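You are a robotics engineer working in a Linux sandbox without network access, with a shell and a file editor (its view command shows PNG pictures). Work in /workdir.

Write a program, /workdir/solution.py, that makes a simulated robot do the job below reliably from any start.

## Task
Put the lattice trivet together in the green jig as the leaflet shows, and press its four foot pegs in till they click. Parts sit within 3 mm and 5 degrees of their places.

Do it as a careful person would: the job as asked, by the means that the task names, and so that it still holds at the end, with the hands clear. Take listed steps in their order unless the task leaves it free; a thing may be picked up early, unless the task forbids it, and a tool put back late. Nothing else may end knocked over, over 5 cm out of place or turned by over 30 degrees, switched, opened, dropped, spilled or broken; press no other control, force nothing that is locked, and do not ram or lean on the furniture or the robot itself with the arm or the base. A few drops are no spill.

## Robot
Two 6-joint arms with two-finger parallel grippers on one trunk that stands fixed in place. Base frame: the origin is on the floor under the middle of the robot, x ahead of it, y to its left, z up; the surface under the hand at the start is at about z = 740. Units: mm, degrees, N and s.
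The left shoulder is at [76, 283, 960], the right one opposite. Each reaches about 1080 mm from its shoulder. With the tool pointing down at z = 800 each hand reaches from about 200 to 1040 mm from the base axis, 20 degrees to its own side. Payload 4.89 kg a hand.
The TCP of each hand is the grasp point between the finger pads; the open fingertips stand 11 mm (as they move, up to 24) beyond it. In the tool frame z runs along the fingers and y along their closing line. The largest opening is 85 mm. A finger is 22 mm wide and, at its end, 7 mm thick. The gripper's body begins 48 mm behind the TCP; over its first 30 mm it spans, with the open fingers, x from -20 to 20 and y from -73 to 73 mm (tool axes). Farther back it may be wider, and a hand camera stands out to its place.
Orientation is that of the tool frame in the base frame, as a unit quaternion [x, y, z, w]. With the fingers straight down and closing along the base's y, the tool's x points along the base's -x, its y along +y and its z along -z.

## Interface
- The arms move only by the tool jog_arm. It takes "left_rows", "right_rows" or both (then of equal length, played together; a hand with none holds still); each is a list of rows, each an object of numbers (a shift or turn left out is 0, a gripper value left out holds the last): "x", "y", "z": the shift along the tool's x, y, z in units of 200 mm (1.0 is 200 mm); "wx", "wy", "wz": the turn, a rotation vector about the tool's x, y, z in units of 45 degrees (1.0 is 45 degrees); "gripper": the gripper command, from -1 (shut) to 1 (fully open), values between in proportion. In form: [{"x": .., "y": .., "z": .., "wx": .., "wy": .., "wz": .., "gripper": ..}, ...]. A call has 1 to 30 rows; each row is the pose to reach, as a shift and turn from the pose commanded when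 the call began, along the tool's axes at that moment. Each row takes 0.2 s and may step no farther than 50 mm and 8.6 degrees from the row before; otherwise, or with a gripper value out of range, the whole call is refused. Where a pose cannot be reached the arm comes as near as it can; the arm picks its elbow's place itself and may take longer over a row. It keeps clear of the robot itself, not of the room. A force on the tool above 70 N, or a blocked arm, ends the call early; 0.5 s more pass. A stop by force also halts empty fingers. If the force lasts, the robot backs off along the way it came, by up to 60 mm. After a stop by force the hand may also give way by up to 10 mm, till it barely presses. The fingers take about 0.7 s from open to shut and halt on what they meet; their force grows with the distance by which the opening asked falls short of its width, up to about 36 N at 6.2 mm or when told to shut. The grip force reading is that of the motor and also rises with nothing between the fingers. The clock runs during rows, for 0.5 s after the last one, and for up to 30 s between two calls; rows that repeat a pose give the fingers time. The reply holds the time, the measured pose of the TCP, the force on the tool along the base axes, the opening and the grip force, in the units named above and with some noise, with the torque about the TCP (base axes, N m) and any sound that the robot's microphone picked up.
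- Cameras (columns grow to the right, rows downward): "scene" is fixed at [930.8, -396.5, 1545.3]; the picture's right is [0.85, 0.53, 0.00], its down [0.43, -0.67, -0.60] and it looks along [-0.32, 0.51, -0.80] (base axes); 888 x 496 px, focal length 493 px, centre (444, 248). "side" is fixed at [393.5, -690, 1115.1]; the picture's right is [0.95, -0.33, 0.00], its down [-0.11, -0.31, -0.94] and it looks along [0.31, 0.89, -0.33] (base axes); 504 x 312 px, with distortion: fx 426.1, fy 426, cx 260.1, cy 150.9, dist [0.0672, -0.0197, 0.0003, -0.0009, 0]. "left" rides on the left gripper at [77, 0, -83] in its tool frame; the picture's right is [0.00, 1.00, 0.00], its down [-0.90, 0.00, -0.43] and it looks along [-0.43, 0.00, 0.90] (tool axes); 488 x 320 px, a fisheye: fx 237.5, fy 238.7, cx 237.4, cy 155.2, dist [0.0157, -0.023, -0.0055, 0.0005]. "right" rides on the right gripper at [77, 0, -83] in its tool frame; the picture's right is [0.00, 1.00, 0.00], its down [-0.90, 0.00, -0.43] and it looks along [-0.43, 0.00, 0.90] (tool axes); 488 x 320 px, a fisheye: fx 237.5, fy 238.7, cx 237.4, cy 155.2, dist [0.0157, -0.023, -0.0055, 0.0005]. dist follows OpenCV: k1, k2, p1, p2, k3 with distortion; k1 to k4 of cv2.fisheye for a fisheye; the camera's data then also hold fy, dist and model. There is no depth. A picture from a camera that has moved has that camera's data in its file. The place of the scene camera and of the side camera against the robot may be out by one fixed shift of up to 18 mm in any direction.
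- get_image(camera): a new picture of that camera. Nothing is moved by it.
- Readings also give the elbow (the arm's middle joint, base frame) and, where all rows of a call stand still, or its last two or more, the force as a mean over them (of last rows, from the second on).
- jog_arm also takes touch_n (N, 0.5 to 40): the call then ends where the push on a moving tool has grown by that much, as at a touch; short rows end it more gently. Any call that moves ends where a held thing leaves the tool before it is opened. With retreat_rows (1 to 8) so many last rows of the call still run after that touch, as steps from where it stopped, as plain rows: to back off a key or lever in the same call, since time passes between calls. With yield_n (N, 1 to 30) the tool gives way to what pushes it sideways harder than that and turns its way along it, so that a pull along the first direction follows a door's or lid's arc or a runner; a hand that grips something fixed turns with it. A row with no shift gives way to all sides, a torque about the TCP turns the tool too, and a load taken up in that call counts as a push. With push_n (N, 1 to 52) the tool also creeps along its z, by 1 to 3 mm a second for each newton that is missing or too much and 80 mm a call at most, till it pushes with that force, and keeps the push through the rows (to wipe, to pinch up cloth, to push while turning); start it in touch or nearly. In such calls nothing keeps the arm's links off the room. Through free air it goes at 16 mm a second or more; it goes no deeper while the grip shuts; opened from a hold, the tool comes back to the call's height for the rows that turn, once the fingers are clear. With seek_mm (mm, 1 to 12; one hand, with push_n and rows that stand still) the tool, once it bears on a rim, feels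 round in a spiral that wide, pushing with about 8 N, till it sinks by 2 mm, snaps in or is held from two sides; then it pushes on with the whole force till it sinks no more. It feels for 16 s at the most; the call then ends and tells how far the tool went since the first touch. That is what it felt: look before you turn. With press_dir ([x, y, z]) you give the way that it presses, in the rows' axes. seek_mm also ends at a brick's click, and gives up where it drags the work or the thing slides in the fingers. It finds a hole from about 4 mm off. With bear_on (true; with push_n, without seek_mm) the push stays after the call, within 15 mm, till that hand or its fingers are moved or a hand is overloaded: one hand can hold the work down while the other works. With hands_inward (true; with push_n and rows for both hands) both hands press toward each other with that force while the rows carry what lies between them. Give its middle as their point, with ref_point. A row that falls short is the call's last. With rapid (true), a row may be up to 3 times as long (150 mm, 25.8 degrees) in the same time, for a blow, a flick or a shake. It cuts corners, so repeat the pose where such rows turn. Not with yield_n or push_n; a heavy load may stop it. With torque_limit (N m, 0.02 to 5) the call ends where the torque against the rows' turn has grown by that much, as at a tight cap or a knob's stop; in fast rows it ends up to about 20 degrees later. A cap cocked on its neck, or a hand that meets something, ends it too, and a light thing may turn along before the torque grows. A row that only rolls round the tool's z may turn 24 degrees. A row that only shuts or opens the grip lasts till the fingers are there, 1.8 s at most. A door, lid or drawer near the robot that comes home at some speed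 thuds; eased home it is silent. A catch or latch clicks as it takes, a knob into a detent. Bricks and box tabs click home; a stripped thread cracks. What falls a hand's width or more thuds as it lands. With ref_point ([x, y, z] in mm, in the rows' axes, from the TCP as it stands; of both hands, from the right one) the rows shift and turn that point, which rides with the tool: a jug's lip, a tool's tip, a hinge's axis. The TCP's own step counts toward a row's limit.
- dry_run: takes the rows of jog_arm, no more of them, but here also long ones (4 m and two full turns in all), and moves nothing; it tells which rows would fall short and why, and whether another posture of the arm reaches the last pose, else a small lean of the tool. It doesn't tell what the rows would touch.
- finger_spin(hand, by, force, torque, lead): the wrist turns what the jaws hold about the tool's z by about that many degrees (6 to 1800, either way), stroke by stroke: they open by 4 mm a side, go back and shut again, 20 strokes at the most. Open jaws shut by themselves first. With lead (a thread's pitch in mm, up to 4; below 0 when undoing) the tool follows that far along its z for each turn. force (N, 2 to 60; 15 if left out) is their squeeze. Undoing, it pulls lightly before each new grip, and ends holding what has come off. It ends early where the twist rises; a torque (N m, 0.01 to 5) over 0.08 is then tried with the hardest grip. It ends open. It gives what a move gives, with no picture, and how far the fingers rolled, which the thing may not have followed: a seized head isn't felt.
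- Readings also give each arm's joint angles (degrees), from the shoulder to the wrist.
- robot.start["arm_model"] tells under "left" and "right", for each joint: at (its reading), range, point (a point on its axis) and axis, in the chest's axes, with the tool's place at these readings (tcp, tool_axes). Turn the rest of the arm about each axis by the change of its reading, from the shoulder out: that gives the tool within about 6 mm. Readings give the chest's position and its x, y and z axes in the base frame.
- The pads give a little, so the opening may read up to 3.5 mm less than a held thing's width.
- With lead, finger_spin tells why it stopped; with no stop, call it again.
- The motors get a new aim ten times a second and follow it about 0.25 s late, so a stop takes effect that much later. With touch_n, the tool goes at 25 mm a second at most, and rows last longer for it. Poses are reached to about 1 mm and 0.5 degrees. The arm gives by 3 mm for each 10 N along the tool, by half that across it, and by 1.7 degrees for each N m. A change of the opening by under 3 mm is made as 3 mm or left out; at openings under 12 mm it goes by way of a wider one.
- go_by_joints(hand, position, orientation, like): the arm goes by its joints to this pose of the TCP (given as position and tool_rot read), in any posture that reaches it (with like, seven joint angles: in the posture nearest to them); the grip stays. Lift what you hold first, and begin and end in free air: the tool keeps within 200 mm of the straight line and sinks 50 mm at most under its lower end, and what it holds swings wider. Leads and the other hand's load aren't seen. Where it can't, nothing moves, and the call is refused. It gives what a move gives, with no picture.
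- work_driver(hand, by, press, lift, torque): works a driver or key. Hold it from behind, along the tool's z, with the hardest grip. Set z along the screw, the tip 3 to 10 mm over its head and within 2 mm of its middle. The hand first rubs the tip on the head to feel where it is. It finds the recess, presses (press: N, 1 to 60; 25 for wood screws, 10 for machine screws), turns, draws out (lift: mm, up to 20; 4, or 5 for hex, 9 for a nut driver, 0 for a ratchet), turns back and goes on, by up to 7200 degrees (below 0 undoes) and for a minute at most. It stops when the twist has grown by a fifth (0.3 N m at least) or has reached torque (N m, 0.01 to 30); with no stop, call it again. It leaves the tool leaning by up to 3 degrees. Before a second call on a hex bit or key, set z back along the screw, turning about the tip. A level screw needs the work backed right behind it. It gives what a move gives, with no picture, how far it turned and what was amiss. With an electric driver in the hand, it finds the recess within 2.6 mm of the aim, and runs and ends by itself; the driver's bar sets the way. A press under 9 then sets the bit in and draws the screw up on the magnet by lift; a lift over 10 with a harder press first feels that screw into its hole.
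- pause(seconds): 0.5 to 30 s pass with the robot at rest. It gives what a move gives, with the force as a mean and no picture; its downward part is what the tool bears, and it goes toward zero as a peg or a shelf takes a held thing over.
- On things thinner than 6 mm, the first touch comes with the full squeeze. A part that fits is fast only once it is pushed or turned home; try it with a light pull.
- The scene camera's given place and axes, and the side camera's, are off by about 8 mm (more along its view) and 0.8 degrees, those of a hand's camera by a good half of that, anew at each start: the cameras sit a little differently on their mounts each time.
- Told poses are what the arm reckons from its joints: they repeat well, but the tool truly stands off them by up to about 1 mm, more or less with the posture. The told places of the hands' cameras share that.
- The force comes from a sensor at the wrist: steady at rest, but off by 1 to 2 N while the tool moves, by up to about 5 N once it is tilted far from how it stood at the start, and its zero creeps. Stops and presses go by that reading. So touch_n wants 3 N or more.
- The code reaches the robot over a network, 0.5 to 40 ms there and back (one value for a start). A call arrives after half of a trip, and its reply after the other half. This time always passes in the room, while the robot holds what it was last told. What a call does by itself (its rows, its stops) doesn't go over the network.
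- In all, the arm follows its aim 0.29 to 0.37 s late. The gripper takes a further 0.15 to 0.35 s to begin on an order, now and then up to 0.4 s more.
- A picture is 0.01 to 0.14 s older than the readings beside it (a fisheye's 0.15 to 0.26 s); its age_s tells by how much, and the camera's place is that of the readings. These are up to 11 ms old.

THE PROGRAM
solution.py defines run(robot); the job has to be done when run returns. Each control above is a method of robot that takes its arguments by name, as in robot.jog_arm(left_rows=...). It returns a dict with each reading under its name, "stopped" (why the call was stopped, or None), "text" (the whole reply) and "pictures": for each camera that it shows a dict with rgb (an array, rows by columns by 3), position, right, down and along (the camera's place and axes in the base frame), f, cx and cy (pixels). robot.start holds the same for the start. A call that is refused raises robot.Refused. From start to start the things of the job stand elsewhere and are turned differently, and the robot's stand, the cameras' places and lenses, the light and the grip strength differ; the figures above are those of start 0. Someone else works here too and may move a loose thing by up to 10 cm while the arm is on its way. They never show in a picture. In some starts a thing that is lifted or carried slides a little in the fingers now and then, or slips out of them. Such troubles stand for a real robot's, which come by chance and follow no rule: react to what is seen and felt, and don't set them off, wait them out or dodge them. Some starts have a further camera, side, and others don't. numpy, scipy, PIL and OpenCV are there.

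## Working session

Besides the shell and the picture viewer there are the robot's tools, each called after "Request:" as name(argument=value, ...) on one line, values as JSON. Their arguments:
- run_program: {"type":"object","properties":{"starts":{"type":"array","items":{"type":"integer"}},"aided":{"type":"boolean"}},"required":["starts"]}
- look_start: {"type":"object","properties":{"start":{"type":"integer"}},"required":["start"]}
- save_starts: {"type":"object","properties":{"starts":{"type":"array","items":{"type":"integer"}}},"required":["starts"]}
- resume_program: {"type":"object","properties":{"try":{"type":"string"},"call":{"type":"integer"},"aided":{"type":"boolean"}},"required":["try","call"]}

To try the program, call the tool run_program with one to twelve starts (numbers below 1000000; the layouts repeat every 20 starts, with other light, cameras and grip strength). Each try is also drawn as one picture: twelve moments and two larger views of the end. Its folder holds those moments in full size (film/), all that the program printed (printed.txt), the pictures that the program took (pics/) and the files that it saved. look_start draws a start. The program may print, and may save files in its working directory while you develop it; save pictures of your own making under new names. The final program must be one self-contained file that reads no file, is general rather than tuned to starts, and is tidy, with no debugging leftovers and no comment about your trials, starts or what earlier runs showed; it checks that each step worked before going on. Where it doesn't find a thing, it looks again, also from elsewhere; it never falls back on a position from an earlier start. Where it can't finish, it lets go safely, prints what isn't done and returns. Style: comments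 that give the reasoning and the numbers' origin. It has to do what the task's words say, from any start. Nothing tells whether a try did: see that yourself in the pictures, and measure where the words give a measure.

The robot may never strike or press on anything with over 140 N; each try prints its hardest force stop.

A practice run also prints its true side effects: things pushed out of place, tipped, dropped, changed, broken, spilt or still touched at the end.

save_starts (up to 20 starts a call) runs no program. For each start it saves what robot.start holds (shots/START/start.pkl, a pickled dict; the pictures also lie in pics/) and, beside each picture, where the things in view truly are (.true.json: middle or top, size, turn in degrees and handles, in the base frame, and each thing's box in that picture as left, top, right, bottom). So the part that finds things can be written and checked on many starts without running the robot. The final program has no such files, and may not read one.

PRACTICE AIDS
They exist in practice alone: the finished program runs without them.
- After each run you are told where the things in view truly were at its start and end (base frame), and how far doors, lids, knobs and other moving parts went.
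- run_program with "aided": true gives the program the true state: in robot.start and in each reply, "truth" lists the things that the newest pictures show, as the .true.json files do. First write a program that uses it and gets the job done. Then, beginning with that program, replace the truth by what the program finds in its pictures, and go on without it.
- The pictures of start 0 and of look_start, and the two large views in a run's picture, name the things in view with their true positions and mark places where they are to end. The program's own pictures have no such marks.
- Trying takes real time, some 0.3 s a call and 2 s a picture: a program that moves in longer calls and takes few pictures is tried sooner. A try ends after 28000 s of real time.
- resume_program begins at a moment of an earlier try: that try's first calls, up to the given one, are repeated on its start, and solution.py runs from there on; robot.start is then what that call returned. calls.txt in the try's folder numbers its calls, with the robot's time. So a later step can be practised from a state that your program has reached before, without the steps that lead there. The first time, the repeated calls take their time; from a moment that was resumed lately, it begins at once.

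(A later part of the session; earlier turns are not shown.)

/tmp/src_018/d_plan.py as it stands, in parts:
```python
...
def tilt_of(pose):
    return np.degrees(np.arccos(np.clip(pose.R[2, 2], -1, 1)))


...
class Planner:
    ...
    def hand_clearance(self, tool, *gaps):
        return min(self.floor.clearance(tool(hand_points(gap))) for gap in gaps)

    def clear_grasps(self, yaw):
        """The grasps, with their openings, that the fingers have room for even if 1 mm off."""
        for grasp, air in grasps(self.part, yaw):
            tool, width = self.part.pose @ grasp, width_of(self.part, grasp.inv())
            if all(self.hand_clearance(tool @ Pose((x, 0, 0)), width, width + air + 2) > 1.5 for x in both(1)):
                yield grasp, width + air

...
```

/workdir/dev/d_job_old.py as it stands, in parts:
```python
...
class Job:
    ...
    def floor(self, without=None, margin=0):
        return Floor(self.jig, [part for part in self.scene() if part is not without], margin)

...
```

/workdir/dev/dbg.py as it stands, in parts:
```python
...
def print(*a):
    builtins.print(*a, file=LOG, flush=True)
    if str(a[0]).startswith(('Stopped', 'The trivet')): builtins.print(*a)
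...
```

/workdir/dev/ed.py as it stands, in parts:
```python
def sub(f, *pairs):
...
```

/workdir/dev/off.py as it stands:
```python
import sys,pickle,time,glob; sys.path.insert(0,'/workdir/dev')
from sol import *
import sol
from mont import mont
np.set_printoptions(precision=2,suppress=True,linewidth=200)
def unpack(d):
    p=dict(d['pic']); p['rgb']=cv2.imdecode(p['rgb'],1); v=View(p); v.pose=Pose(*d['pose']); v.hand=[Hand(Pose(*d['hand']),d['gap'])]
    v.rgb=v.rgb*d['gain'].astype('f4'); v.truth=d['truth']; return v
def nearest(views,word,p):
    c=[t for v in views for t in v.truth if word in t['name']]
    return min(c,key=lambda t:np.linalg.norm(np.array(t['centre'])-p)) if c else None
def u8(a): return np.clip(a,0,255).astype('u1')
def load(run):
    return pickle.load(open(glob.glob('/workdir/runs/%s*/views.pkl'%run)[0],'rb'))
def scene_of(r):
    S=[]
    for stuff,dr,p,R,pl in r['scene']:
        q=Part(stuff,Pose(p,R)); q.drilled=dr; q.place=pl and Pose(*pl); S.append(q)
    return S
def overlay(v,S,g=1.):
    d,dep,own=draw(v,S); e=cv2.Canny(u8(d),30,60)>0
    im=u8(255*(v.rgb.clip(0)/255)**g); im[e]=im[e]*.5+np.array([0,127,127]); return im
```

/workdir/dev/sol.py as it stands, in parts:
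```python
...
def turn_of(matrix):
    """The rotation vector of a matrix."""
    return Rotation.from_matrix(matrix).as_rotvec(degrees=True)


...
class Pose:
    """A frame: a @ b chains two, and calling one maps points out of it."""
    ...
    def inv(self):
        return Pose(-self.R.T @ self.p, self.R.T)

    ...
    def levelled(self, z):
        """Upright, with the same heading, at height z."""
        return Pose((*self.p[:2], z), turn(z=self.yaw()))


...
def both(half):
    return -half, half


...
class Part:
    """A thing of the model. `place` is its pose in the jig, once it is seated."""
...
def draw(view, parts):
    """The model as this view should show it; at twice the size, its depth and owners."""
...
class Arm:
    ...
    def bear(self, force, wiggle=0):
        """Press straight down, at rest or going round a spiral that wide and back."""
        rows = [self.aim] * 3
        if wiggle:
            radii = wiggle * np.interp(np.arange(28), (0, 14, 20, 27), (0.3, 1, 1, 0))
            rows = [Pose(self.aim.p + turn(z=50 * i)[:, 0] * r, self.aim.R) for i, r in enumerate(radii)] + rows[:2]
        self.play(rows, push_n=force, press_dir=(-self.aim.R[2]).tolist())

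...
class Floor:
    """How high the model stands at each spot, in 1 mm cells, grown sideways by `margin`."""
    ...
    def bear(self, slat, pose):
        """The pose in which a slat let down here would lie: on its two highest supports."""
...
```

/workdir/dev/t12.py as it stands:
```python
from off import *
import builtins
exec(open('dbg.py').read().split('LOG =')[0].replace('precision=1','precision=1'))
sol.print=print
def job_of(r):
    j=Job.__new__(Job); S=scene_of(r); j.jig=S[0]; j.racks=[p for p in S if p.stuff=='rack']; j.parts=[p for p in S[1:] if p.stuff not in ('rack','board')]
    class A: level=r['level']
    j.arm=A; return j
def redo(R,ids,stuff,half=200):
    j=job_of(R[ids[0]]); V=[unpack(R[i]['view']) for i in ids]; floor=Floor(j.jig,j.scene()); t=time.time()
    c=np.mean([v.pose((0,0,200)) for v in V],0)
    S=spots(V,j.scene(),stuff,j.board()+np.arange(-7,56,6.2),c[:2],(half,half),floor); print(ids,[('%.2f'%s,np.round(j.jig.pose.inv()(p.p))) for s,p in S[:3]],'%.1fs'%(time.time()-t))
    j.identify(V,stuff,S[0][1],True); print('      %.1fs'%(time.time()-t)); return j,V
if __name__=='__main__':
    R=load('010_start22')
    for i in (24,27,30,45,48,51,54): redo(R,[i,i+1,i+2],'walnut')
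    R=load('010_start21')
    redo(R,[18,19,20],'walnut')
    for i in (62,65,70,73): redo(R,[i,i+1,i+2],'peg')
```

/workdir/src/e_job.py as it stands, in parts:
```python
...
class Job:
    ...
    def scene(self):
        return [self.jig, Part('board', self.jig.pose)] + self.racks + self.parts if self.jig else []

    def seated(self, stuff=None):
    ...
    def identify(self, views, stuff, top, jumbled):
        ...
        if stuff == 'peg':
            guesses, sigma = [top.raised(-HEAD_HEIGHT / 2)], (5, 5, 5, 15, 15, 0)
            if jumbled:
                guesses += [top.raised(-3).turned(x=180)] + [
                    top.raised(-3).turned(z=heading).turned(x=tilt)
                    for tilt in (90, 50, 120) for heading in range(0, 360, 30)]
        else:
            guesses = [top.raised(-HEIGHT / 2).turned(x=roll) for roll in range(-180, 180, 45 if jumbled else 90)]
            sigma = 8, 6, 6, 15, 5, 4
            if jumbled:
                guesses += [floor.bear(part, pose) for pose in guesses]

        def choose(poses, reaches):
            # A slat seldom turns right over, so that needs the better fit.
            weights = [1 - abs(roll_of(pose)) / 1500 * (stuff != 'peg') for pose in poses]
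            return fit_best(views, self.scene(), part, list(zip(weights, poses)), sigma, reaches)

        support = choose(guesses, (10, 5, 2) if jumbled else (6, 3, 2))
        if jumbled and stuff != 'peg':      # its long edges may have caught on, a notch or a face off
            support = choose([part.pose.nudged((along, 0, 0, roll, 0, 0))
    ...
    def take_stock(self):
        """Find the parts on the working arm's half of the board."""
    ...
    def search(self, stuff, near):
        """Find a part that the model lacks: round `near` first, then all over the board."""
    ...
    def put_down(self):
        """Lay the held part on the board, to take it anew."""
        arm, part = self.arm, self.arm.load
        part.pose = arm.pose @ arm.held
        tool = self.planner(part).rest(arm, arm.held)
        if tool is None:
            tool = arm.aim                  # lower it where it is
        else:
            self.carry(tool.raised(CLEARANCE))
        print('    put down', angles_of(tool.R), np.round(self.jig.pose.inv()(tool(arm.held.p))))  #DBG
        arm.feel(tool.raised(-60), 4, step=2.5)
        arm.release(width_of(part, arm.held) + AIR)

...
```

```bash
cd /workdir/dev; for d in ../runs/01[67]_*; do sed '/^==/q' $d/log.txt | grep identify | awk -v d=$d '{for(i=1;i<=NF;i++) if($i=="tilt" && $(i+1)>0) print d,$0}'; done | cut -c1-150; sed '/^==/q' ../runs/017_start126/log.txt | grep "identify maple" | cut -c1-150;  python3 - <<'EOF'
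from t12 import *
sol.print=lambda *a:None
ims=[]
for a in ('017_start127:20','017_start127:22','017_start127:27','017_start126:14','017_start126:15','017_start126:16'):
    run,i=a.split(':'); R=load(run); r=R[int(i)]; j=job_of(r); v=unpack(r['view'])
    im=u8(255*(v.rgb.clip(0,255)/255)**.8).copy(); d,dep,own=draw(v,j.scene())
    o=own[::2,::2].astype(int); e=(o!=np.roll(o,1,0))|(o!=np.roll(o,1,1)); im[e]=(0,255,255); ims.append(im)
cv2.imwrite('/tmp/a.png',np.vstack([np.hstack(ims[k:k+3]) for k in range(0,len(ims),3)])[...,::-1])
EOF
```

```text
../runs/016_start110     identify walnut 0.98 2220/3852 @[105. 245.  -2.] tilt 1 err [-0.3  0.1  1. ] tt 0 roll -1 -0.0037917796325691398
../runs/016_start110     identify walnut 0.85 1745/3560 @[ 49. 245.  -3.] tilt 1 err [-0.3 -0.1  0.9] tt 0 roll -1 0.6578589589024746
../runs/016_start110     identify walnut 0.67 1394/3277 @[ -7. 245.  -4.] tilt 1 err [-0.1 -0.1 -0.4] tt 0 roll 1 0.599376617332985
../runs/016_start110     identify peg 0.86 55/184 @[155.  75.   2.] tilt 5 err [0.3 0.7 0.1] tt 0 roll 5 False
../runs/016_start110     identify peg 0.90 52/180 @[157.  24.   1.] tilt 7 err [ 1.6 -0.9 -0.3] tt 0 roll -3 False
../runs/016_start110     identify maple 0.81 733/1255 @[ -63. -245.   -4.] tilt 1 err [ 0.  -0.3  0.4] tt 0 roll -0 1.2380014504882557
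../runs/016_start110     identify peg 0.88 81/186 @[155. -25.   2.] tilt 4 err [0.4 0.4 0.8] tt 0 roll 3 False
../runs/016_start110     identify peg 0.89 82/176 @[156. -75.   2.] tilt 5 err [ 0.6 -0.5  1.1] tt 0 roll 0 False
../runs/016_start111     identify walnut 0.97 2161/3871 @[105. 245.  -2.] tilt 1 err [-0.4  0.5  1.6] tt 0 roll -1 -0.01416865270580463
../runs/016_start111     identify walnut 0.89 1715/3558 @[ 49. 245.  -2.] tilt 1 err [-0.1  0.4  1.2] tt 0 roll -1 0.6404236795191707
../runs/016_start111     identify walnut 0.79 1181/3351 @[ -6. 245.  -2.] tilt 1 err [0.1 0.2 1.3] tt 0 roll 1 0.7247410816958887
../runs/016_start111     identify peg 0.82 59/182 @[156.  75.   2.] tilt 2 err [0.9 0.7 0.6] tt 0 roll -0 False
../runs/016_start111     identify peg 0.90 60/193 @[155.  25.   2.] tilt 2 err [0.7 0.6 0.2] tt 0 roll -2 False
../runs/016_start111     identify maple 0.86 1573/2732 @[  -7. -245.   -4.] tilt 2 err [-0.3 -0.1 -1. ] tt 0 roll -2 0.004596057125415948
../runs/016_start111     identify maple 0.76 1121/3811 @[ 106. -245.   -5.] tilt 2 err [ 0.2 -0.7 -1.5] tt 0 roll -2 0.002784687575729519
../runs/016_start111     identify maple 0.83 1581/3441 @[  50. -245.   -4.] tilt 1 err [ 0.2 -0.5 -1.1] tt 0 roll -1 1.3247207992451395
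../runs/016_start111     identify maple 0.77 763/1096 @[ -60. -245.   -3.] tilt 167 err [ 1.9 -0.3  0. ] tt 0 roll -167 None
../runs/016_start111     identify peg 0.62 61/220 @[155. -26.   1.] tilt 15 err [-0.5 -1.9 -0.5] tt 0 roll -14 False
../runs/016_start111     identify peg 0.73 85/209 @[156. -75.   1.] tilt 7 err [ 0.3 -0.4 -1.4] tt 0 roll -4 False
../runs/016_start112     identify walnut 0.96 2357/3822 @[105. 245.  -4.] tilt 1 err [ 1.  -0.2  0.4] tt 0 roll -1 0.012215974229126769
../runs/016_start112     identify walnut 0.86 1823/3581 @[ 48. 245.  -3.] tilt 1 err [ 0.6 -0.1  0.9] tt 0 roll 1 0.615067594354122
../runs/016_start112     identify peg 0.85 61/182 @[155.  25.   4.] tilt 6 err [-0.  -0.4  2.7] tt 0 roll -5 False
../runs/016_start112     identify peg 0.85 60/179 @[154.  75.   3.] tilt 4 err [ 0.  -0.4  2.1] tt 0 roll -1 False
../runs/016_start112     identify maple 0.87 1987/2962 @[  -8. -245.   -3.] tilt 2 err [-0.  -0.4  0.6] tt 0 roll -2 -0.0011508600429174624
../runs/016_start112     identify maple 0.83 1894/3531 @[  49. -246.   -3.] tilt 2 err [ 0.4 -0.5  0.7] tt 0 roll -2 1.2009326098288151
../runs/016_start112     identify maple 0.76 1293/3863 @[ 105. -246.   -3.] tilt 1 err [ 0.2 -0.6  0.5] tt 0 roll -1 0.004814927715383141
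../runs/016_start112     identify peg 0.79 78/214 @[154. -26.   2.] tilt 8 err [-1.2 -1.1  0.6] tt 0 roll -5 False
../runs/016_start112     identify peg 0.70 67/208 @[153. -77.   2.] tilt 10 err [-1.6 -1.3  1.1] tt 0 roll -6 False
../runs/016_start113     identify walnut 0.98 724/1244 @[-62. 244.  -3.] tilt 1 err [-0.5 -0.6 -0.1] tt 0 roll 1 -0.0037043985340955237
../runs/016_start113     identify walnut 0.89 1876/3563 @[ 50. 244.  -3.] tilt 2 err [-0.7 -0.4  0.4] tt 0 roll -1 0.6137258839438757
../runs/016_start113     identify walnut 0.73 1619/3376 @[ -6. 244.  -4.] tilt 1 err [-0.7 -0.5 -0.4] tt 0 roll 1 0.5460811978149482
../runs/016_start113     identify peg 0.86 62/188 @[155.  74.   3.] tilt 1 err [-0.9  0.   0.9] tt 0 roll 1 False
../runs/016_start113     identify peg 0.91 67/194 @[156.  24.   3.] tilt 2 err [-0.1 -0.2  0.8] tt 0 roll -2 False
../runs/016_start113     identify maple 0.78 927/3862 @[ 104. -245.   -3.] tilt 2 err [-0.3 -0.2 -1.3] tt 0 roll 2 -0.0035914043056683707
../runs/016_start113     identify maple 0.81 1519/3535 @[  49. -245.   -3.] tilt 2 err [-0.  -0.5 -1.3] tt 0 roll -2 1.171050411796215
../runs/016_start113     identify maple 0.80 1448/2913 @[  -8. -245.   -3.] tilt 1 err [-0.5 -0.3 -1.7] tt 0 roll -1 -0.003046283965649596
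../runs/016_start113     identify maple 0.78 672/1117 @[ -61. -245.   -3.] tilt 165 err [ 2.2 -0.6 -1.4] tt 0 roll -165 None
../runs/016_start113     identify peg 0.85 84/200 @[154. -25.   2.] tilt 4 err [-0.7 -0.3 -1.5] tt 0 roll 3 False
../runs/016_start113     identify peg 0.87 89/198 @[154. -74.   2.] tilt 8 err [-0.6  0.9 -1.6] tt 0 roll 8 False
../runs/016_start114     identify maple 0.80 1191/3772 @[ 105. -245.   -3.] tilt 1 err [-0.7 -0.5 -0.2] tt 0 roll 1 0.004071061386938759
../runs/016_start114     identify maple 0.92 1460/3477 @[  49. -245.   -3.] tilt 1 err [-0.6 -0.4 -0.3] tt 0 roll -1 1.1912143186209967
../runs/016_start114     identify maple 0.80 584/1238 @[ -63. -245.   -3.] tilt 1 err [-0.6 -0.6 -0.4] tt 0 roll -1 1.805580199602181
../runs/016_start114     identify peg 0.91 65/187 @[156. -25.   3.] tilt 6 err [ 0.2 -1.2  0.8] tt 0 roll -0 False
../runs/016_start114     identify peg 0.88 75/177 @[156. -75.   2.] tilt 3 err [ 0.  -0.7 -0.2] tt 0 roll 1 False
../runs/016_start114     identify walnut 0.93 707/1218 @[-63. 245.  -4.] tilt 2 err [-0.4 -0.1 -0.3] tt 0 roll 2 -0.008256453765321041
../runs/016_start114     identify walnut 0.97 2412/3810 @[105. 245.  -4.] tilt 1 err [-0.2  0.  -0.3] tt 0 roll -1 -0.022434318067807785
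../runs/016_start114     identify walnut 0.65 1226/3206 @[ -8. 245.  -4.] tilt 1 err [-0.5  0.1 -1. ] tt 0 roll -1 0.5323493917935045
../runs/016_start114     identify peg 0.80 70/176 @[155.  75.   3.] tilt 5 err [-0.3 -0.   1.3] tt 0 roll -2 False
../runs/016_start114     identify peg 0.95 59/182 @[155.  25.   2.] tilt 7 err [ 0.2 -0.3  0.8] tt 0 roll -3 False
../runs/016_start115     identify walnut 0.97 768/1332 @[-62. 245.  -3.] tilt 1 err [ 0.1 -0.4  0.4] tt 0 roll -0 -0.0024220252181425283
../runs/016_start115     identify walnut 0.87 1753/3549 @[ 50. 244.  -3.] tilt 2 err [-0.3 -0.6  1.1] tt 0 roll -2 0.5784076564952436
../runs/016_start115     identify walnut 0.77 1463/3484 @[ -6. 244.  -3.] tilt 1 err [-0.3 -0.8  0.8] tt 0 roll 1 0.6969570133572807
../runs/016_start115     identify peg 0.91 57/183 @[156.  74.   2.] tilt 3 err [ 0.9 -0.4  0.5] tt 0 roll -0 False
../runs/016_start115     identify peg 0.90 50/195 @[156.  24.   1.] tilt 1 err [ 0.7 -0.3 -0.1] tt 0 roll 1 False
../runs/016_start115     identify maple 0.75 1321/3781 @[ 104. -246.   -5.] tilt 3 err [-0.1 -0.1 -1.4] tt 0 roll -3 0.006860223882531418
../runs/016_start115     identify maple 0.85 1836/3187 @[  -9. -245.   -4.] tilt 3 err [-0.9 -0.1 -0.3] tt 0 roll -3 0.004581636663833056
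../runs/016_start115     identify maple 0.82 1786/3525 @[  47. -245.   -4.] tilt 2 err [-0.5  0.  -0.9] tt 0 roll 2 1.306752794183234
../runs/016_start115     identify maple 0.78 808/1110 @[ -62. -245.   -4.] tilt 166 err [ 2.  -0.2 -0.1] tt 0 roll -166 None
../runs/016_start115     identify peg 0.85 63/192 @[154. -26.   2.] tilt 2 err [-0.8 -0.1 -0. ] tt 0 roll 0 False
../runs/016_start115     identify peg 0.87 69/183 @[154. -76.   2.] tilt 4 err [-0.6 -0.1  0.4] tt 0 roll 2 False
../runs/016_start116     identify walnut 0.99 718/1254 @[-63. 245.  -3.] tilt 1 err [-0.1  0.2 -0.3] tt 0 roll 1 -0.009669344622745282
../runs/016_start116     identify walnut 0.91 1824/3531 @[ 49. 245.  -3.] tilt 1 err [ 0.  -0.  -0.2] tt 0 roll -1 0.7107836187638399
../runs/016_start116     identify peg 0.88 53/181 @[156.  75.   2.] tilt 5 err [ 1.1 -0.3 -0.2] tt 0 roll -0 False
../runs/016_start116     identify peg 0.89 52/183 @[156.  24.   2.] tilt 6 err [ 0.6 -0.7  0.5] tt 0 roll -5 False
../runs/016_start116     identify maple 0.82 2116/3389 @[  -6. -245.   -3.] tilt 1 err [-0.5 -0.1 -0.7] tt 0 roll -1 -0.004353197832350709
../runs/016_start116     identify maple 0.96 840/1263 @[ -62. -246.   -3.] tilt 2 err [-0.3 -0.9 -0.5] tt 0 roll 1 1.1486996003963528
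../runs/016_start116     identify maple 0.90 1899/3421 @[  50. -245.   -3.] tilt 3 err [-0.1 -0.2 -0.4] tt 0 roll -3 0.973975572141644
../runs/016_start116     identify maple 0.78 1216/3316 @[ 106. -244.   -2.] tilt 4 err [-0.3 -0.2  0.1] tt 0 roll 4 -0.005693369308988364
../runs/016_start116     identify peg 0.78 73/190 @[156. -24.   2.] tilt 5 err [ 0.3 -0.3 -0.4] tt 0 roll -1 False
../runs/016_start116     identify peg 0.85 83/180 @[155. -75.   3.] tilt 3 err [-0.4 -1.   0.3] tt 0 roll -1 False
../runs/016_start117     identify walnut 0.87 2055/3549 @[ 49. 245.  -3.] tilt 3 err [-0.1 -0.2  0.8] tt 0 roll -3 0.6492872055659659
../runs/016_start117     identify walnut 0.97 811/1278 @[-63. 245.  -4.] tilt 1 err [-0.  -0.2  0.2] tt 0 roll 1 -0.025972523209903866
../runs/016_start117     identify peg 0.86 63/195 @[155.  25.   2.] tilt 2 err [-0.2  0.1  0.6] tt 0 roll 0 False
../runs/016_start117     identify peg 0.86 58/188 @[156.  74.   2.] tilt 2 err [ 0.5 -0.4  0.5] tt 0 roll -1 False
../runs/016_start117     identify maple 0.72 1735/3334 @[  -9. -246.   -3.] tilt 3 err [ 0.5 -0.6  0.7] tt 0 roll -3 0.00017275559098009263
../runs/016_start117     identify maple 0.65 957/3801 @[ 104. -246.   -4.] tilt 2 err [ 1.3 -0.2 -0.4] tt 0 roll -2 0.004715679273216293
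../runs/016_start117     identify maple 0.80 597/1230 @[ -64. -246.   -4.] tilt 1 err [ 1.2 -0.6  0.1] tt 0 roll 1 1.2142323222739284
../runs/016_start117     identify peg 0.80 67/194 @[153. -26.   2.] tilt 3 err [-0.6  0.1  0.9] tt 0 roll 2 False
../runs/016_start117     identify peg 0.81 75/184 @[154. -77.   2.] tilt 3 err [ 0.5 -0.4  1.2] tt 0 roll -2 False
../runs/016_start118     identify maple 0.92 1927/3428 @[  50. -245.   -4.] tilt 1 err [ 0.6 -0.1 -0.2] tt 0 roll -1 1.1479701176889487
../runs/016_start118     identify maple 0.80 1218/3748 @[ 106. -245.   -4.] tilt 1 err [ 0.4 -0.2 -0.4] tt 0 roll -1 0.0007977904471475943
../runs/016_start118     identify maple 0.82 1609/3095 @[  -6. -245.   -3.] tilt 1 err [ 0.3  0.  -0.1] tt 0 roll -1 0.0004324989950377501
../runs/016_start118     identify maple 0.81 588/1195 @[ -62. -245.   -4.] tilt 1 err [ 0.5 -0.1 -0.4] tt 0 roll 1 1.1905926986557764
../runs/016_start118     identify peg 0.89 81/177 @[156. -75.   3.] tilt 5 err [ 1.  -0.2  1.2] tt 0 roll 2 False
../runs/016_start118     identify peg 0.88 70/190 @[155. -25.   2.] tilt 2 err [ 0.4 -0.3  0.5] tt 0 roll 1 False
../runs/016_start118     identify walnut 0.99 2429/3854 @[105. 245.  -3.] tilt 1 err [-0.3  0.4  0. ] tt 0 roll -1 -0.004585765357199733
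../runs/016_start118     identify walnut 0.90 1823/3555 @[ 49. 245.  -3.] tilt 1 err [-0.4  0.2  0.1] tt 0 roll -1 0.6223483043039467
../runs/016_start118     identify walnut 0.97 744/1266 @[-62. 245.  -4.] tilt 1 err [-0.3 -0.1 -0.4] tt 0 roll 1 -0.007923762502535467
../runs/016_start118     identify peg 0.97 66/178 @[156.  75.   2.] tilt 4 err [0.4 0.5 0. ] tt 0 roll 1 False
../runs/016_start118     identify peg 0.89 57/186 @[156.  25.   2.] tilt 8 err [ 1.1  0.7 -0. ] tt 0 roll 2 False
../runs/016_start119     identify walnut 0.99 701/1229 @[-63. 245.  -3.] tilt 1 err [-0.2 -0.2  0.1] tt 0 roll 1 -0.012113820316377175
../runs/016_start119     identify walnut 0.98 2374/3839 @[105. 245.  -3.] tilt 1 err [-0.4 -0.3  0.5] tt 0 roll -1 -0.01539147670038789
../runs/016_start119     identify walnut 0.87 1860/3562 @[ 49. 245.  -3.] tilt 1 err [-0.3 -0.3  0.5] tt 0 roll -1 0.7644427733479049
../runs/016_start119     identify peg 0.90 64/182 @[155.  74.   2.] tilt 4 err [ 0.2 -0.6  0.2] tt 0 roll -1 False
../runs/016_start119     identify peg 0.95 61/187 @[156.  24.   2.] tilt 5 err [ 0.8 -0.5 -0.2] tt 0 roll -0 False
../runs/016_start119     identify maple 0.86 1943/3139 @[  -8. -245.   -4.] tilt 2 err [-0.3 -0.8 -0.6] tt 0 roll -2 -0.0025745253962585744
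../runs/016_start119     identify maple 0.81 785/1231 @[ -64. -246.   -4.] tilt 1 err [-0.2 -1.2 -0.9] tt 0 roll -1 1.0555717219483682
../runs/016_start119     identify maple 0.77 1228/3763 @[ 104. -246.   -4.] tilt 1 err [ 0.2 -0.8 -1.1] tt 0 roll -1 -0.0017194917705587115
../runs/016_start119     identify peg 0.83 79/191 @[154. -25.   2.] tilt 1 err [-0.5 -0.2 -0.4] tt 0 roll 1 False
../runs/016_start119     identify peg 0.89 86/176 @[155. -75.   2.] tilt 6 err [ 0.1 -0.3  0.2] tt 0 roll 0 False
../runs/017_start120     identify walnut 0.97 2342/3852 @[105. 245.  -3.] tilt 2 err [-0.3  0.4 -0.5] tt 0 roll -2 0.03190141994364041
../runs/017_start120     identify walnut 0.90 1685/3576 @[ 48. 245.  -3.] tilt 1 err [-0.6  0.3  0. ] tt 0 roll 1 0.5601702703582849
../runs/017_start120     identify walnut 0.84 1163/3363 @[ -8. 245.  -3.] tilt 1 err [-0.4  0.4  0.1] tt 0 roll 1 0.46526672675721203
../runs/017_start120     identify peg 0.87 48/183 @[154.  25.   3.] tilt 6 err [-1.3  0.1  0.6] tt 0 roll -4 False
../runs/017_start120     identify peg 0.87 60/174 @[155.  75.   3.] tilt 6 err [-0.3  0.2  0.5] tt 0 roll -1 False
../runs/017_start120     identify maple 0.77 1681/3293 @[  -7. -245.   -3.] tilt 3 err [-0.4  0.1  0.4] tt 0 roll -3 -0.000637341965508868
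../runs/017_start120     identify maple 0.76 1549/3807 @[ 105. -245.   -3.] tilt 1 err [-0.4  0.1  0.5] tt 0 roll -1 -0.0028459060953166405
../runs/017_start120     identify maple 0.88 1679/3485 @[  50. -245.   -3.] tilt 1 err [-0.2  0.1  0.6] tt 0 roll -1 0.8489212132429134
../runs/017_start120     identify maple 0.72 708/1258 @[ -63. -246.   -3.] tilt 3 err [-0.4 -0.6  0. ] tt 0 roll -3 0.8979680740249132
../runs/017_start120     identify peg 0.78 58/177 @[156. -75.   3.] tilt 6 err [ 0.2 -0.1  1.4] tt 0 roll -1 False
../runs/017_start120     identify peg 0.73 43/191 @[155. -25.   2.] tilt 4 err [-0.5 -0.2  0.7] tt 0 roll -2 False
../runs/017_start123     identify walnut 0.98 2413/3850 @[105. 245.  -3.] tilt 1 err [-0.2 -0.4 -0.1] tt 0 roll -1 0.005506917447080937
../runs/017_start123     identify walnut 0.87 1842/3518 @[ 49. 245.  -3.] tilt 1 err [-0.3 -0.5  0. ] tt 0 roll -1 0.42933636015456567
../runs/017_start123     identify walnut 0.69 1489/3384 @[ -7. 245.  -4.] tilt 1 err [-0.4 -0.5 -0.9] tt 0 roll 1 0.49230117568189796
../runs/017_start123     identify peg 0.95 69/180 @[155.  75.   2.] tilt 3 err [-0.5 -1.1  0.4] tt 0 roll -2 False
../runs/017_start123     identify peg 0.95 69/184 @[155.  24.   3.] tilt 8 err [-0.3 -1.9  0.7] tt 0 roll -7 False
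../runs/017_start123     identify maple 0.77 2094/3319 @[  -9. -246.   -4.] tilt 3 err [-0.4 -0.8 -0.1] tt 0 roll -3 -3.028991700208144e-05
../runs/017_start123     identify maple 0.76 1883/3837 @[ 104. -245.   -5.] tilt 5 err [-0.  -0.3 -1. ] tt 0 roll -5 0.0004657967757787662
../runs/017_start123     identify maple 0.77 759/1263 @[ -65. -245.   -4.] tilt 4 err [-0.5 -0.9 -0.1] tt 0 roll -4 1.0949661269188946
../runs/017_start123     identify maple 0.76 2088/3610 @[  47. -246.   -4.] tilt 5 err [-0.6 -0.8 -0.3] tt 0 roll 5 0.9354982041103624
../runs/017_start123     identify peg 0.88 70/184 @[155. -25.   1.] tilt 5 err [ 0.1  0.1 -0.1] tt 0 roll 2 False
../runs/017_start123     identify peg 0.87 78/178 @[155. -76.   2.] tilt 3 err [ 0.1 -0.9  0.2] tt 0 roll -0 False
../runs/017_start124     identify walnut 0.98 723/1233 @[-63. 245.  -3.] tilt 1 err [-0.2 -0.2 -0.3] tt 0 roll 1 -0.01627677945901392
../runs/017_start124     identify walnut 0.86 2063/3549 @[ 49. 245.  -3.] tilt 1 err [-0.2  0.   0. ] tt 0 roll -1 0.6728652993996255
../runs/017_start124     identify peg 0.88 73/179 @[155.  75.   2.] tilt 5 err [-0.2 -0.   0.5] tt 0 roll -1 False
../runs/017_start124     identify peg 0.90 73/185 @[155.  25.   3.] tilt 7 err [-0.3 -0.2  1.2] tt 0 roll -6 False
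../runs/017_start124     identify maple 0.78 1739/3800 @[ 104. -245.   -4.] tilt 2 err [0.2 0.2 0.5] tt 0 roll -2 0.0034328506731750295
../runs/017_start124     identify maple 0.78 1858/3243 @[  -8. -245.   -4.] tilt 2 err [0.1 0.2 0.4] tt 0 roll -2 0.007855638754430065
../runs/017_start124     identify maple 0.90 1947/3450 @[  49. -245.   -4.] tilt 1 err [0.5 0.1 0.5] tt 0 roll -1 1.2487264704088838
../runs/017_start124     identify maple 0.76 676/1277 @[ -64. -245.   -4.] tilt 5 err [-0.5 -0.2  0.3] tt 0 roll -5 1.3830455674074729
../runs/017_start124     identify peg 0.91 69/194 @[154. -25.   2.] tilt 2 err [-0.3  0.4  0.8] tt 0 roll 1 False
../runs/017_start124     identify peg 0.88 80/179 @[155. -75.   2.] tilt 5 err [0.6 0.5 1.2] tt 0 roll 2 False
../runs/017_start126     identify walnut 0.99 2178/3871 @[105. 245.  -3.] tilt 1 err [ 0.4  0.8 -0.7] tt 0 roll -1 0.023372354259466425
../runs/017_start126     identify walnut 0.90 1823/3553 @[ 49. 245.  -3.] tilt 1 err [ 0.4  0.7 -0.8] tt 0 roll -1 0.5979958569219507
../runs/017_start126     identify walnut 0.87 1602/3489 @[ -7. 245.  -4.] tilt 1 err [ 0.3  0.7 -1. ] tt 0 roll 1 0.4962129984199325
../runs/017_start126     identify peg 0.87 54/184 @[155.  75.   2.] tilt 1 err [ 0.1  0.6 -0. ] tt 0 roll -1 False
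../runs/017_start126     identify peg 0.81 40/193 @[155.  25.   2.] tilt 1 err [ 0.   0.5 -0.4] tt 0 roll -1 False
../runs/017_start126     identify maple 0.74 1867/3129 @[  -7. -245.   -3.] tilt 2 err [-0.3  0.2  0. ] tt 0 roll -2 -0.0042526974375846505
../runs/017_start126     identify maple 0.58 713/1116 @[ -61. -244.   -3.] tilt 169 err [1.9 0.6 0.2] tt 0 roll -169 None
../runs/017_start126     identify maple 0.75 1747/3477 @[  49. -245.   -3.] tilt 2 err [-0.5  0.1  0.4] tt 0 roll 2 0.8227043572314066
../runs/017_start126     identify peg 0.95 70/189 @[156. -25.   2.] tilt 5 err [ 0.5 -0.5  0.1] tt 0 roll 1 False
../runs/017_start126     identify peg 0.92 73/176 @[156. -75.   2.] tilt 6 err [ 1.1 -0.3  0.1] tt 0 roll -0 False
../runs/017_start127     identify walnut 0.83 2043/3553 @[ 49. 245.  -3.] tilt 2 err [-0.5  0.2 -1. ] tt 0 roll -2 0.5622920501201305
../runs/017_start127     identify peg 0.92 61/182 @[156.  74.   1.] tilt 3 err [ 0.2 -0.  -1.5] tt 0 roll 0 False
../runs/017_start127     identify peg 0.91 60/193 @[155.  25.   2.] tilt 2 err [-0.1  0.5 -1.2] tt 0 roll 2 False
../runs/017_start127     identify maple 0.84 1481/3117 @[  -8. -245.   -3.] tilt 1 err [-0.   0.1 -0.1] tt 0 roll -0 0.0036733926306308355
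../runs/017_start127     identify maple 0.95 1791/3421 @[  49. -245.   -4.] tilt 1 err [ 0.3  0.2 -0.3] tt 0 roll -1 1.2581451190066595
../runs/017_start127     identify maple 0.79 686/1284 @[ -65. -245.   -4.] tilt 7 err [-1.  -0.6 -0.4] tt 0 roll -6 1.509859584427235
../runs/017_start127     identify peg 0.87 71/196 @[154. -25.   2.] tilt 3 err [-0.6  0.7  0.3] tt 0 roll 3 False
../runs/017_start127     identify peg 0.95 77/178 @[155. -75.   2.] tilt 6 err [0.3 0.3 0.5] tt 0 roll 2 False
../runs/017_start129     identify walnut 0.97 768/1280 @[-63. 245.  -4.] tilt 1 err [-0.1  0.4  0.6] tt 0 roll 1 -0.014372114804369833
../runs/017_start129     identify walnut 0.89 1901/3492 @[ 49. 245.  -4.] tilt 1 err [0.2 0.4 0.5] tt 0 roll -1 0.6035639676483767
../runs/017_start129     identify walnut 0.71 1757/3405 @[ -7. 245.  -4.] tilt 1 err [-0.2  0.4  0.1] tt 0 roll -1 0.6855583609718063
../runs/017_start129     identify peg 0.90 65/181 @[155.  75.   2.] tilt 3 err [ 0.2 -0.   1.2] tt 0 roll 0 False
../runs/017_start129     identify peg 0.93 70/185 @[155.  25.   3.] tilt 6 err [ 0.1 -0.2  1.9] tt 0 roll -5 False
../runs/017_start129     identify maple 0.77 1813/3799 @[ 104. -246.   -4.] tilt 4 err [-0.2  0.1 -0.7] tt 0 roll -4 0.000928060639576126
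../runs/017_start129     identify maple 0.73 775/1313 @[ -67. -243.    3.] tilt 11 err [-3.7  2.4  6.9] tt 0 roll -11 0.6816013292468833
../runs/017_start129     identify maple 0.80 1885/3085 @[  -8. -245.   -3.] tilt 2 err [-0.4 -0.2  0.4] tt 0 roll -2 0.002880638255095967
../runs/017_start129     identify maple 0.91 1950/3492 @[  48. -245.   -4.] tilt 2 err [-0.4  0.  -0.2] tt 0 roll 2 1.2300101480244365
../runs/017_start129     identify peg 0.90 86/177 @[155. -76.   3.] tilt 6 err [-0.2  0.2  1.3] tt 0 roll 2 False
../runs/017_start131     identify walnut 0.87 1929/3550 @[ 49. 245.  -3.] tilt 2 err [ 0.6 -0.3  1.1] tt 0 roll -2 0.4898393765350189
../runs/017_start131     identify walnut 0.68 1306/3283 @[ -7. 245.  -4.] tilt 1 err [ 0.5 -0.4  0.3] tt 0 roll 1 0.4412245538178283
../runs/017_start131     identify peg 0.89 71/176 @[155.  75.   2.] tilt 6 err [ 0.7 -0.8  1.6] tt 0 roll -4 False
../runs/017_start131     identify peg 0.89 77/189 @[156.  25.   2.] tilt 4 err [ 0.9 -0.8  0.9] tt 0 roll -3 False
../runs/017_start131     identify maple 0.87 1692/3392 @[  50. -245.   -3.] tilt 3 err [0.4 0.2 0.6] tt 0 roll -3 1.4770048725380691
../runs/017_start131     identify maple 1.00 577/1110 @[ -61. -245.   -4.] tilt 7 err [ 1.4 -0.1  0.1] tt 0 roll 7 1.7093384516758732
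../runs/017_start131     identify peg 0.82 100/213 @[155. -25.   1.] tilt 7 err [-0.3  0.2 -0.2] tt 0 roll -0 False
../runs/017_start131     identify peg 0.81 102/202 @[155. -75.   1.] tilt 3 err [-0.2  0.2 -0.1] tt 0 roll 0 False
../runs/017_start132     identify walnut 0.99 2566/3897 @[105. 245.  -3.] tilt 1 err [-0.3  0.3  0.2] tt 0 roll -1 0.02097396101913174
../runs/017_start132     identify walnut 0.93 1926/3569 @[ 49. 245.  -3.] tilt 1 err [-0.4  0.3  0.2] tt 0 roll -1 0.6872709556353571
../runs/017_start132     identify walnut 0.83 1565/3432 @[ -7. 245.  -3.] tilt 1 err [-0.4  0.3  0.2] tt 0 roll 1 0.6671562147211747
../runs/017_start132     identify peg 0.90 59/184 @[155.  74.   3.] tilt 3 err [-0.8  0.1  0.7] tt 0 roll -3 False
../runs/017_start132     identify peg 0.91 53/184 @[156.  24.   3.] tilt 6 err [ 0.2 -0.5  0.6] tt 0 roll -4 False
../runs/017_start132     identify maple 0.89 1903/3061 @[  -8. -245.   -4.] tilt 1 err [-0.2  0.2  0.3] tt 0 roll -1 0.0003450071071549549
../runs/017_start132     identify maple 0.78 1850/3891 @[ 104. -245.   -4.] tilt 1 err [0.1 0.4 0.3] tt 0 roll -1 0.003590901048900496
../runs/017_start132     identify maple 0.77 813/1254 @[ -64. -245.   -4.] tilt 2 err [-0.4 -0.1  0.4] tt 0 roll -1 1.3110273774716388
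../runs/017_start132     identify maple 0.83 1995/3556 @[  49. -245.   -3.] tilt 2 err [0.3 0.1 0.6] tt 0 roll -2 1.3327971727951777
../runs/017_start132     identify peg 0.78 74/216 @[153. -27.   3.] tilt 8 err [-2.1 -0.6  1.9] tt 0 roll -6 False
../runs/017_start132     identify peg 0.83 90/201 @[154. -76.   2.] tilt 2 err [-1.4  0.3  0.7] tt 0 roll -1 False
../runs/017_start133     identify walnut 0.98 2404/3896 @[105. 244.  -2.] tilt 1 err [-1.   0.2  0.2] tt 0 roll -1 0.009359651125388386
../runs/017_start133     identify walnut 0.89 1924/3574 @[ 49. 244.  -3.] tilt 2 err [-0.8  0.1 -0.1] tt 0 roll -2 0.6151606833941184
../runs/017_start133     identify walnut 0.69 1624/3383 @[ -6. 245.  -4.] tilt 1 err [-0.7 -0.  -1.3] tt 0 roll 0 0.5976687629433545
../runs/017_start133     identify peg 0.90 61/184 @[156.  74.   2.] tilt 2 err [-0.2  0.1 -0.4] tt 0 roll -1 False
../runs/017_start133     identify peg 0.91 63/189 @[155.  24.   2.] tilt 4 err [-0.5 -0.1 -0.4] tt 0 roll -3 False
../runs/017_start133     identify maple 0.88 1742/2814 @[  -7. -245.   -3.] tilt 2 err [-0.1  0.2  0.2] tt 0 roll -2 0.004567046491182406
../runs/017_start133     identify maple 0.75 1923/3891 @[ 104. -245.   -3.] tilt 2 err [-0.5  0.1  0.6] tt 0 roll -2 0.004712612667997793
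../runs/017_start133     identify maple 0.82 814/1234 @[ -63. -245.   -4.] tilt 2 err [ 0.1  0.4 -0.5] tt 0 roll -2 1.3819166172431951
../runs/017_start133     identify peg 0.78 96/214 @[154. -25.   2.] tilt 2 err [-0.1  0.1  0.2] tt 0 roll -1 False
../runs/017_start133     identify peg 0.81 97/193 @[155. -74.   2.] tilt 10 err [0.1 1.5 0.1] tt 0 roll 10 False
../runs/017_start135     identify walnut 0.98 2431/3793 @[105. 245.  -3.] tilt 1 err [-0.  -0.9 -0.5] tt 0 roll -1 0.009804272324381292
../runs/017_start135     identify walnut 0.68 1636/3463 @[ -7. 245.  -4.] tilt 2 err [ 0.4 -0.7 -1.7] tt 0 roll 2 0.36536431185354495
../runs/017_start135     identify peg 0.96 71/187 @[155.  24.   3.] tilt 6 err [-0.4 -1.5 -0. ] tt 0 roll -6 False
../runs/017_start135     identify peg 0.89 73/177 @[155.  74.   3.] tilt 5 err [-0.5 -1.3 -0.1] tt 0 roll -4 False
../runs/017_start135     identify maple 0.76 850/1285 @[ -63. -245.   -4.] tilt 3 err [-0.3 -0.3  0.1] tt 0 roll -3 1.2240951394067694
../runs/017_start135     identify maple 0.90 2038/3462 @[  50. -245.   -3.] tilt 2 err [0.4 0.  0.7] tt 0 roll -2 1.2634323636812534
../runs/017_start135     identify maple 0.76 1857/3832 @[ 105. -245.   -3.] tilt 2 err [-0.1 -0.1  0.6] tt 0 roll -2 0.004914243780914129
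../runs/017_start135     identify peg 0.87 78/184 @[156. -24.   2.] tilt 5 err [0.7 0.3 0.4] tt 0 roll 2 False
../runs/017_start135     identify peg 0.88 88/185 @[156. -75.   2.] tilt 1 err [ 0.3 -0.6  0.4] tt 0 roll -1 False
../runs/017_start137     identify walnut 0.97 2303/3890 @[105. 245.  -2.] tilt 1 err [0.5 0.1 0.7] tt 0 roll -1 0.010640219604747479
../runs/017_start137     identify walnut 0.98 663/1337 @[-62. 246.  -3.] tilt 1 err [ 1.1  0.2 -0.2] tt 0 roll -1 0.009835913873445134
../runs/017_start137     identify walnut 0.91 1639/3585 @[ 50. 245.  -2.] tilt 1 err [ 0.8 -0.1  0.6] tt 0 roll -1 0.769508186824015
../runs/017_start137     identify walnut 0.86 1456/3505 @[ -6. 245.  -2.] tilt 1 err [ 0.8 -0.2  0.7] tt 0 roll 1 0.6390053516960211
../runs/017_start137     identify peg 0.80 64/178 @[156.  75.   2.] tilt 6 err [ 1.9 -0.3 -0.4] tt 0 roll -2 False
../runs/017_start137     identify peg 0.74 51/195 @[155.  24.   1.] tilt 2 err [ 0.7 -0.4 -1. ] tt 0 roll -1 False
../runs/017_start137     identify maple 0.74 1701/3271 @[  -7. -245.   -4.] tilt 4 err [-0.5  0.1 -0.4] tt 0 roll -4 -0.0013323091232072843
../runs/017_start137     identify maple 0.75 625/1252 @[ -63. -246.   -4.] tilt 3 err [-0.6 -0.7 -0.3] tt 0 roll -3 0.9559712059039144
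../runs/017_start137     identify maple 0.77 1686/3775 @[ 106. -245.   -4.] tilt 1 err [-0.3 -0.1 -0.5] tt 0 roll -1 -0.0049859921072904125
../runs/017_start137     identify maple 0.83 1692/3483 @[  49. -245.   -3.] tilt 1 err [-0.5  0.2  0.1] tt 0 roll 1 0.9859050716303333
../runs/017_start137     identify peg 0.77 66/184 @[157. -24.   2.] tilt 8 err [1.3 0.8 0.6] tt 0 roll 4 False
../runs/017_start137     identify peg 0.82 66/179 @[155. -75.   1.] tilt 5 err [-0.1 -0.1 -0.7] tt 0 roll -2 False
../runs/017_start138     identify maple 0.74 1959/3307 @[  -8. -245.   -4.] tilt 3 err [-0.3  0.4 -0.8] tt 0 roll -3 -0.0004419851302298656
../runs/017_start138     identify maple 0.80 748/1262 @[ -64. -245.   -3.] tilt 4 err [-0.9 -0.  -0.1] tt 0 roll -4 0.98410717422082
../runs/017_start138     identify maple 0.76 1609/3784 @[ 105. -245.   -5.] tilt 3 err [ 0.2  0.4 -1.2] tt 0 roll -3 0.002454462365448563
../runs/017_start138     identify maple 0.89 1879/3448 @[  49. -245.   -4.] tilt 1 err [ 0.1  0.3 -0.9] tt 0 roll 1 1.055443203392735
../runs/017_start138     identify peg 0.86 66/185 @[155. -26.   3.] tilt 5 err [-0.6  0.4  1.4] tt 0 roll 3 False
../runs/017_start138     identify peg 0.88 70/180 @[154. -76.   3.] tilt 4 err [-0.8  0.4  1.8] tt 0 roll 0 False
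../runs/017_start138     identify walnut 0.98 617/1244 @[-64. 245.  -3.] tilt 1 err [0.2 0.6 0.5] tt 0 roll -1 0.0021609419606855125
../runs/017_start138     identify walnut 0.98 2486/3817 @[104. 246.  -4.] tilt 1 err [0.4 0.7 0.3] tt 0 roll 1 0.009141400107259563
../runs/017_start138     identify walnut 0.95 1255/3267 @[ -8. 245.  -3.] tilt 1 err [0.2 0.6 0.9] tt 0 roll 1 0.9776469054682982
../runs/017_start138     identify peg 0.84 62/178 @[154.  75.   2.] tilt 3 err [0.1 0.1 1. ] tt 0 roll -1 False
../runs/017_start138     identify peg 0.90 51/187 @[155.  25.   1.] tilt 4 err [ 0.5 -0.4  0.4] tt 0 roll -4 False
    identify maple 0.74 1867/3129 @[  -7. -245.   -3.] tilt 2 err [-0.3  0.2  0. ] tt 0 roll -2 -0.0042526974375846505
    identify maple 0.73 1629/3784 @[ 105. -245.   -3.] tilt 0 err [-0.3 -0.2  0.3] tt 0 roll -0 -0.003056960777882766
    identify maple 0.58 713/1116 @[ -61. -244.   -3.] tilt 169 err [1.9 0.6 0.2] tt 0 roll -169 None
    identify maple 0.75 1747/3477 @[  49. -245.   -3.] tilt 2 err [-0.5  0.1  0.4] tt 0 roll 2 0.8227043572314066
```

View /tmp/a.png

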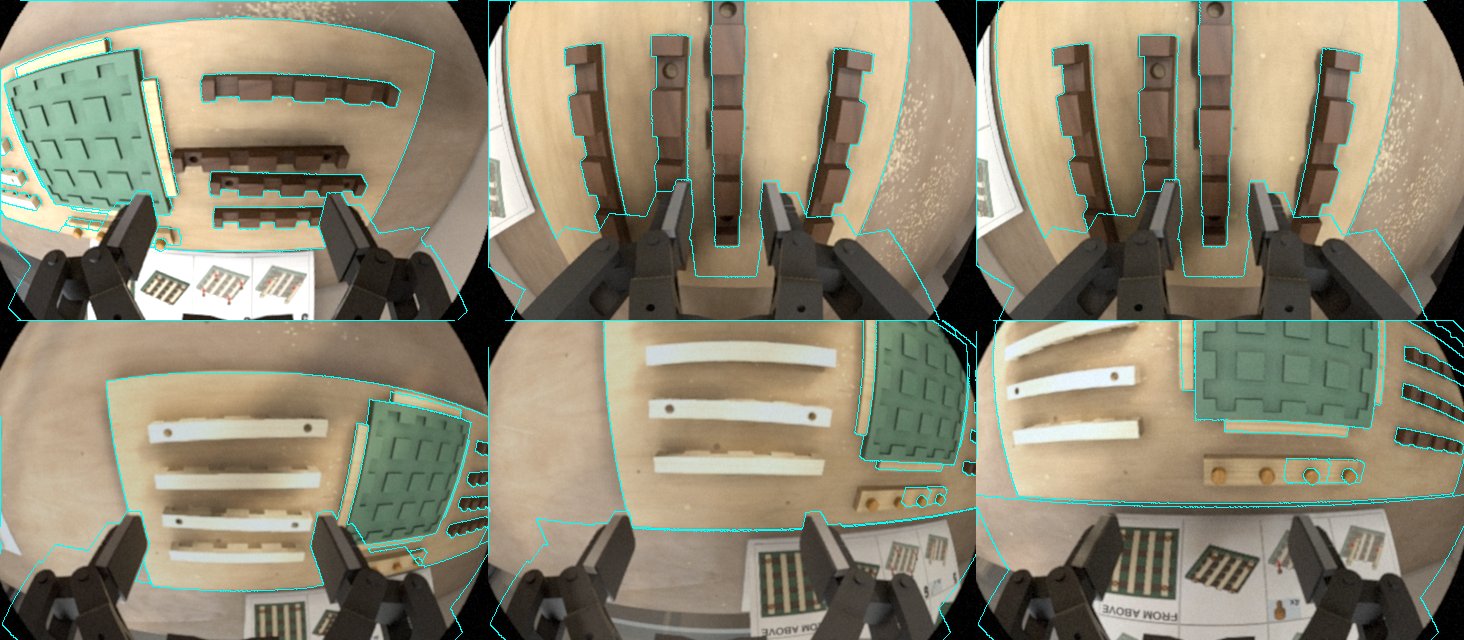

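```bash
cd /workdir/dev; grep -h "put down" ../runs/01[67]_*/log.txt | sed 's/array//g; s/  */ /g' | awk '{printf "%s;", $0}' | sed 's/ put down//g' | cut -c1-1800; echo; python3 - <<'EOF'
from t12 import *
R=load('017_start126')
for i in (55,93):
    j=job_of(R[i]); f=Floor(j.jig,j.scene()); print(turn_of(j.jig.pose.R).round(3).tolist(), f(j.jig.pose((0,300,0)))-f.board)
EOF
```

```text
 [89.7 0.1 0. ] [ 2. 226. -3.]; [-0.8 1.5 -0.1] [ 3. -69. 33.]; [89.8 0.4 0.1] [ -62. -254. -3.]; [90. 0. 0.] [ 2. 226. -3.]; [-90. -50. -0.] [ 74. 202. -5.]; [-90. -0.1 0.1] [ 2. 226. -3.]; [89.8 -0.1 -0. ] [ 2. 226. -3.]; [90.3 0. 0. ] [ 2. 226. -3.]; [90.3 -0.3 0. ] [ 2. 226. -3.]; [89.9 0.4 0. ] [ 2. 226. -3.]; [90. 0. -0.] [ 2. 226. -3.]; [90.1 0. 17.3] [-22. 226. 0.]; [ 0. -0. -45.] [-0. 0. 47.]; [ 0. -0. -45.] [-0. -0. 47.]; [90.3 -0.3 0.1] [ 2. 226. -3.]; [ 0. -0. 45.] [-0. -0. 47.]; [90.1 0.1 0. ] [ 2. 226. -3.]; [90.1 0.1 0.2] [ 58. -246. -4.]; [ 0. -0. -45.] [-1. -1. 46.]; [-89.9 0.3 -0. ] [ 2. 226. -3.]; [90.4 -0.1 0.1] [ 42. -238. -4.]; [-89.7 0.1 -0. ] [ 58. -246. -3.];

[-0.198, -0.006, -0.121] 1.3673460730595934
[0.105, -0.126, 0.073] 1.1573445763086738
```

```bash
cd /workdir/dev; python3 - <<'EOF'
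from ed import sub
sub('e_job.py', """        return [self.jig, Part('board', self.jig.pose)] + self.racks + self.parts if self.jig else []
""", """        if self.jig is None:
            return []
        board = Part('board', self.jig.pose.levelled(self.jig.pose.p[2]))
        return [self.jig, board] + self.racks + self.parts
""",
"""            sigma = 8, 6, 6, 15, 5, 4
            if jumbled:
                guesses += [floor.bear(part, pose) for pose in guesses]
""", """            sigma = 8, 6, 2, 1, 0.5, 4
            if jumbled:
                guesses += [floor.bear(part, pose) for pose in guesses]
                sigma = 8, 6, 6, 15, 5, 4
""")
sub('d_plan.py', """        \"\"\"The grasps, with their openings, that the fingers have room for even if 1 mm off.\"\"\"
""", """        \"\"\"The grasps, with their openings, that leave the fingers some room on all sides.\"\"\"
""", """            if all(self.hand_clearance(tool @ Pose((x, 0, 0)), width, width + air + 2) > 1.5 for x in both(1)):
""", """            gaps = width, width + air, width + 1.3 * air
            if all(self.hand_clearance(tool @ Pose((x, 0, 0)), *gaps) > 1.5 for x in both(1)):
""")
EOF
./build.sh dev/dbg.py
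cat > tbench.py <<'EOF'
from t12 import *
import re,os,multiprocessing as mp
sol.print=lambda *a:None
def one(d):
    if not os.path.exists(d+'/views.pkl') or not os.path.exists(d+'/log.txt'): return []
    R=pickle.load(open(d+'/views.pkl','rb')); groups=[]; cur=None
    for line in open(d+'/log.txt'):
        m=re.search(r'\[view (\d+)\]',line)
        if line.startswith('calib'): cur=[]; groups.append(cur)
        elif m and cur is not None and len(cur)<3: cur.append(int(m.group(1)))
        elif not m: cur=None
    out=[]
    for ids in groups:
        if not ids: continue
        j=job_of(R[ids[0]]); j.lost=None; V=[unpack(R[i]['view']) for i in ids]; side=1 if R[ids[0]]['side']=='left' else -1
        it=iter(V); j.arm.sign=side; j.view_of=lambda *a:next(it,None); n=len(j.parts); j.take_stock()
        new=[p for p in j.parts[n:] if p.stuff!='peg']
        bad=[(p.stuff,np.round(j.jig.pose.inv()(p.pose.p)).tolist(),round(tilt_of(p.pose)),p.drilled) for p in new if tilt_of(p.pose)>.1]
        pat=''.join('D' if p.drilled else 'p' for p in sorted(new,key=lambda p:p.pose.p[0]))
        out.append((pat,side,os.path.basename(d),bad))
    return out
if __name__=='__main__':
    cv2.setNumThreads(1); import collections; C=collections.Counter()
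    with mp.Pool(2) as P:
        for o in P.imap(one,sorted(sum([glob.glob('/workdir/runs/%s_start*'%r) for r in sys.argv[1:]],[])),1):
            for l in o:
                C[l[:2]]+=1
                if l[3] or l[0] not in('pDDp','DpDp'): print(l,flush=True)
    print(C)
EOF
OMP_NUM_THREADS=1 timeout 575 python3 tbench.py 016 017 012
```

```text
1775 solution.py
Counter({('pDDp', 1): 34, ('DpDp', -1): 34})
```

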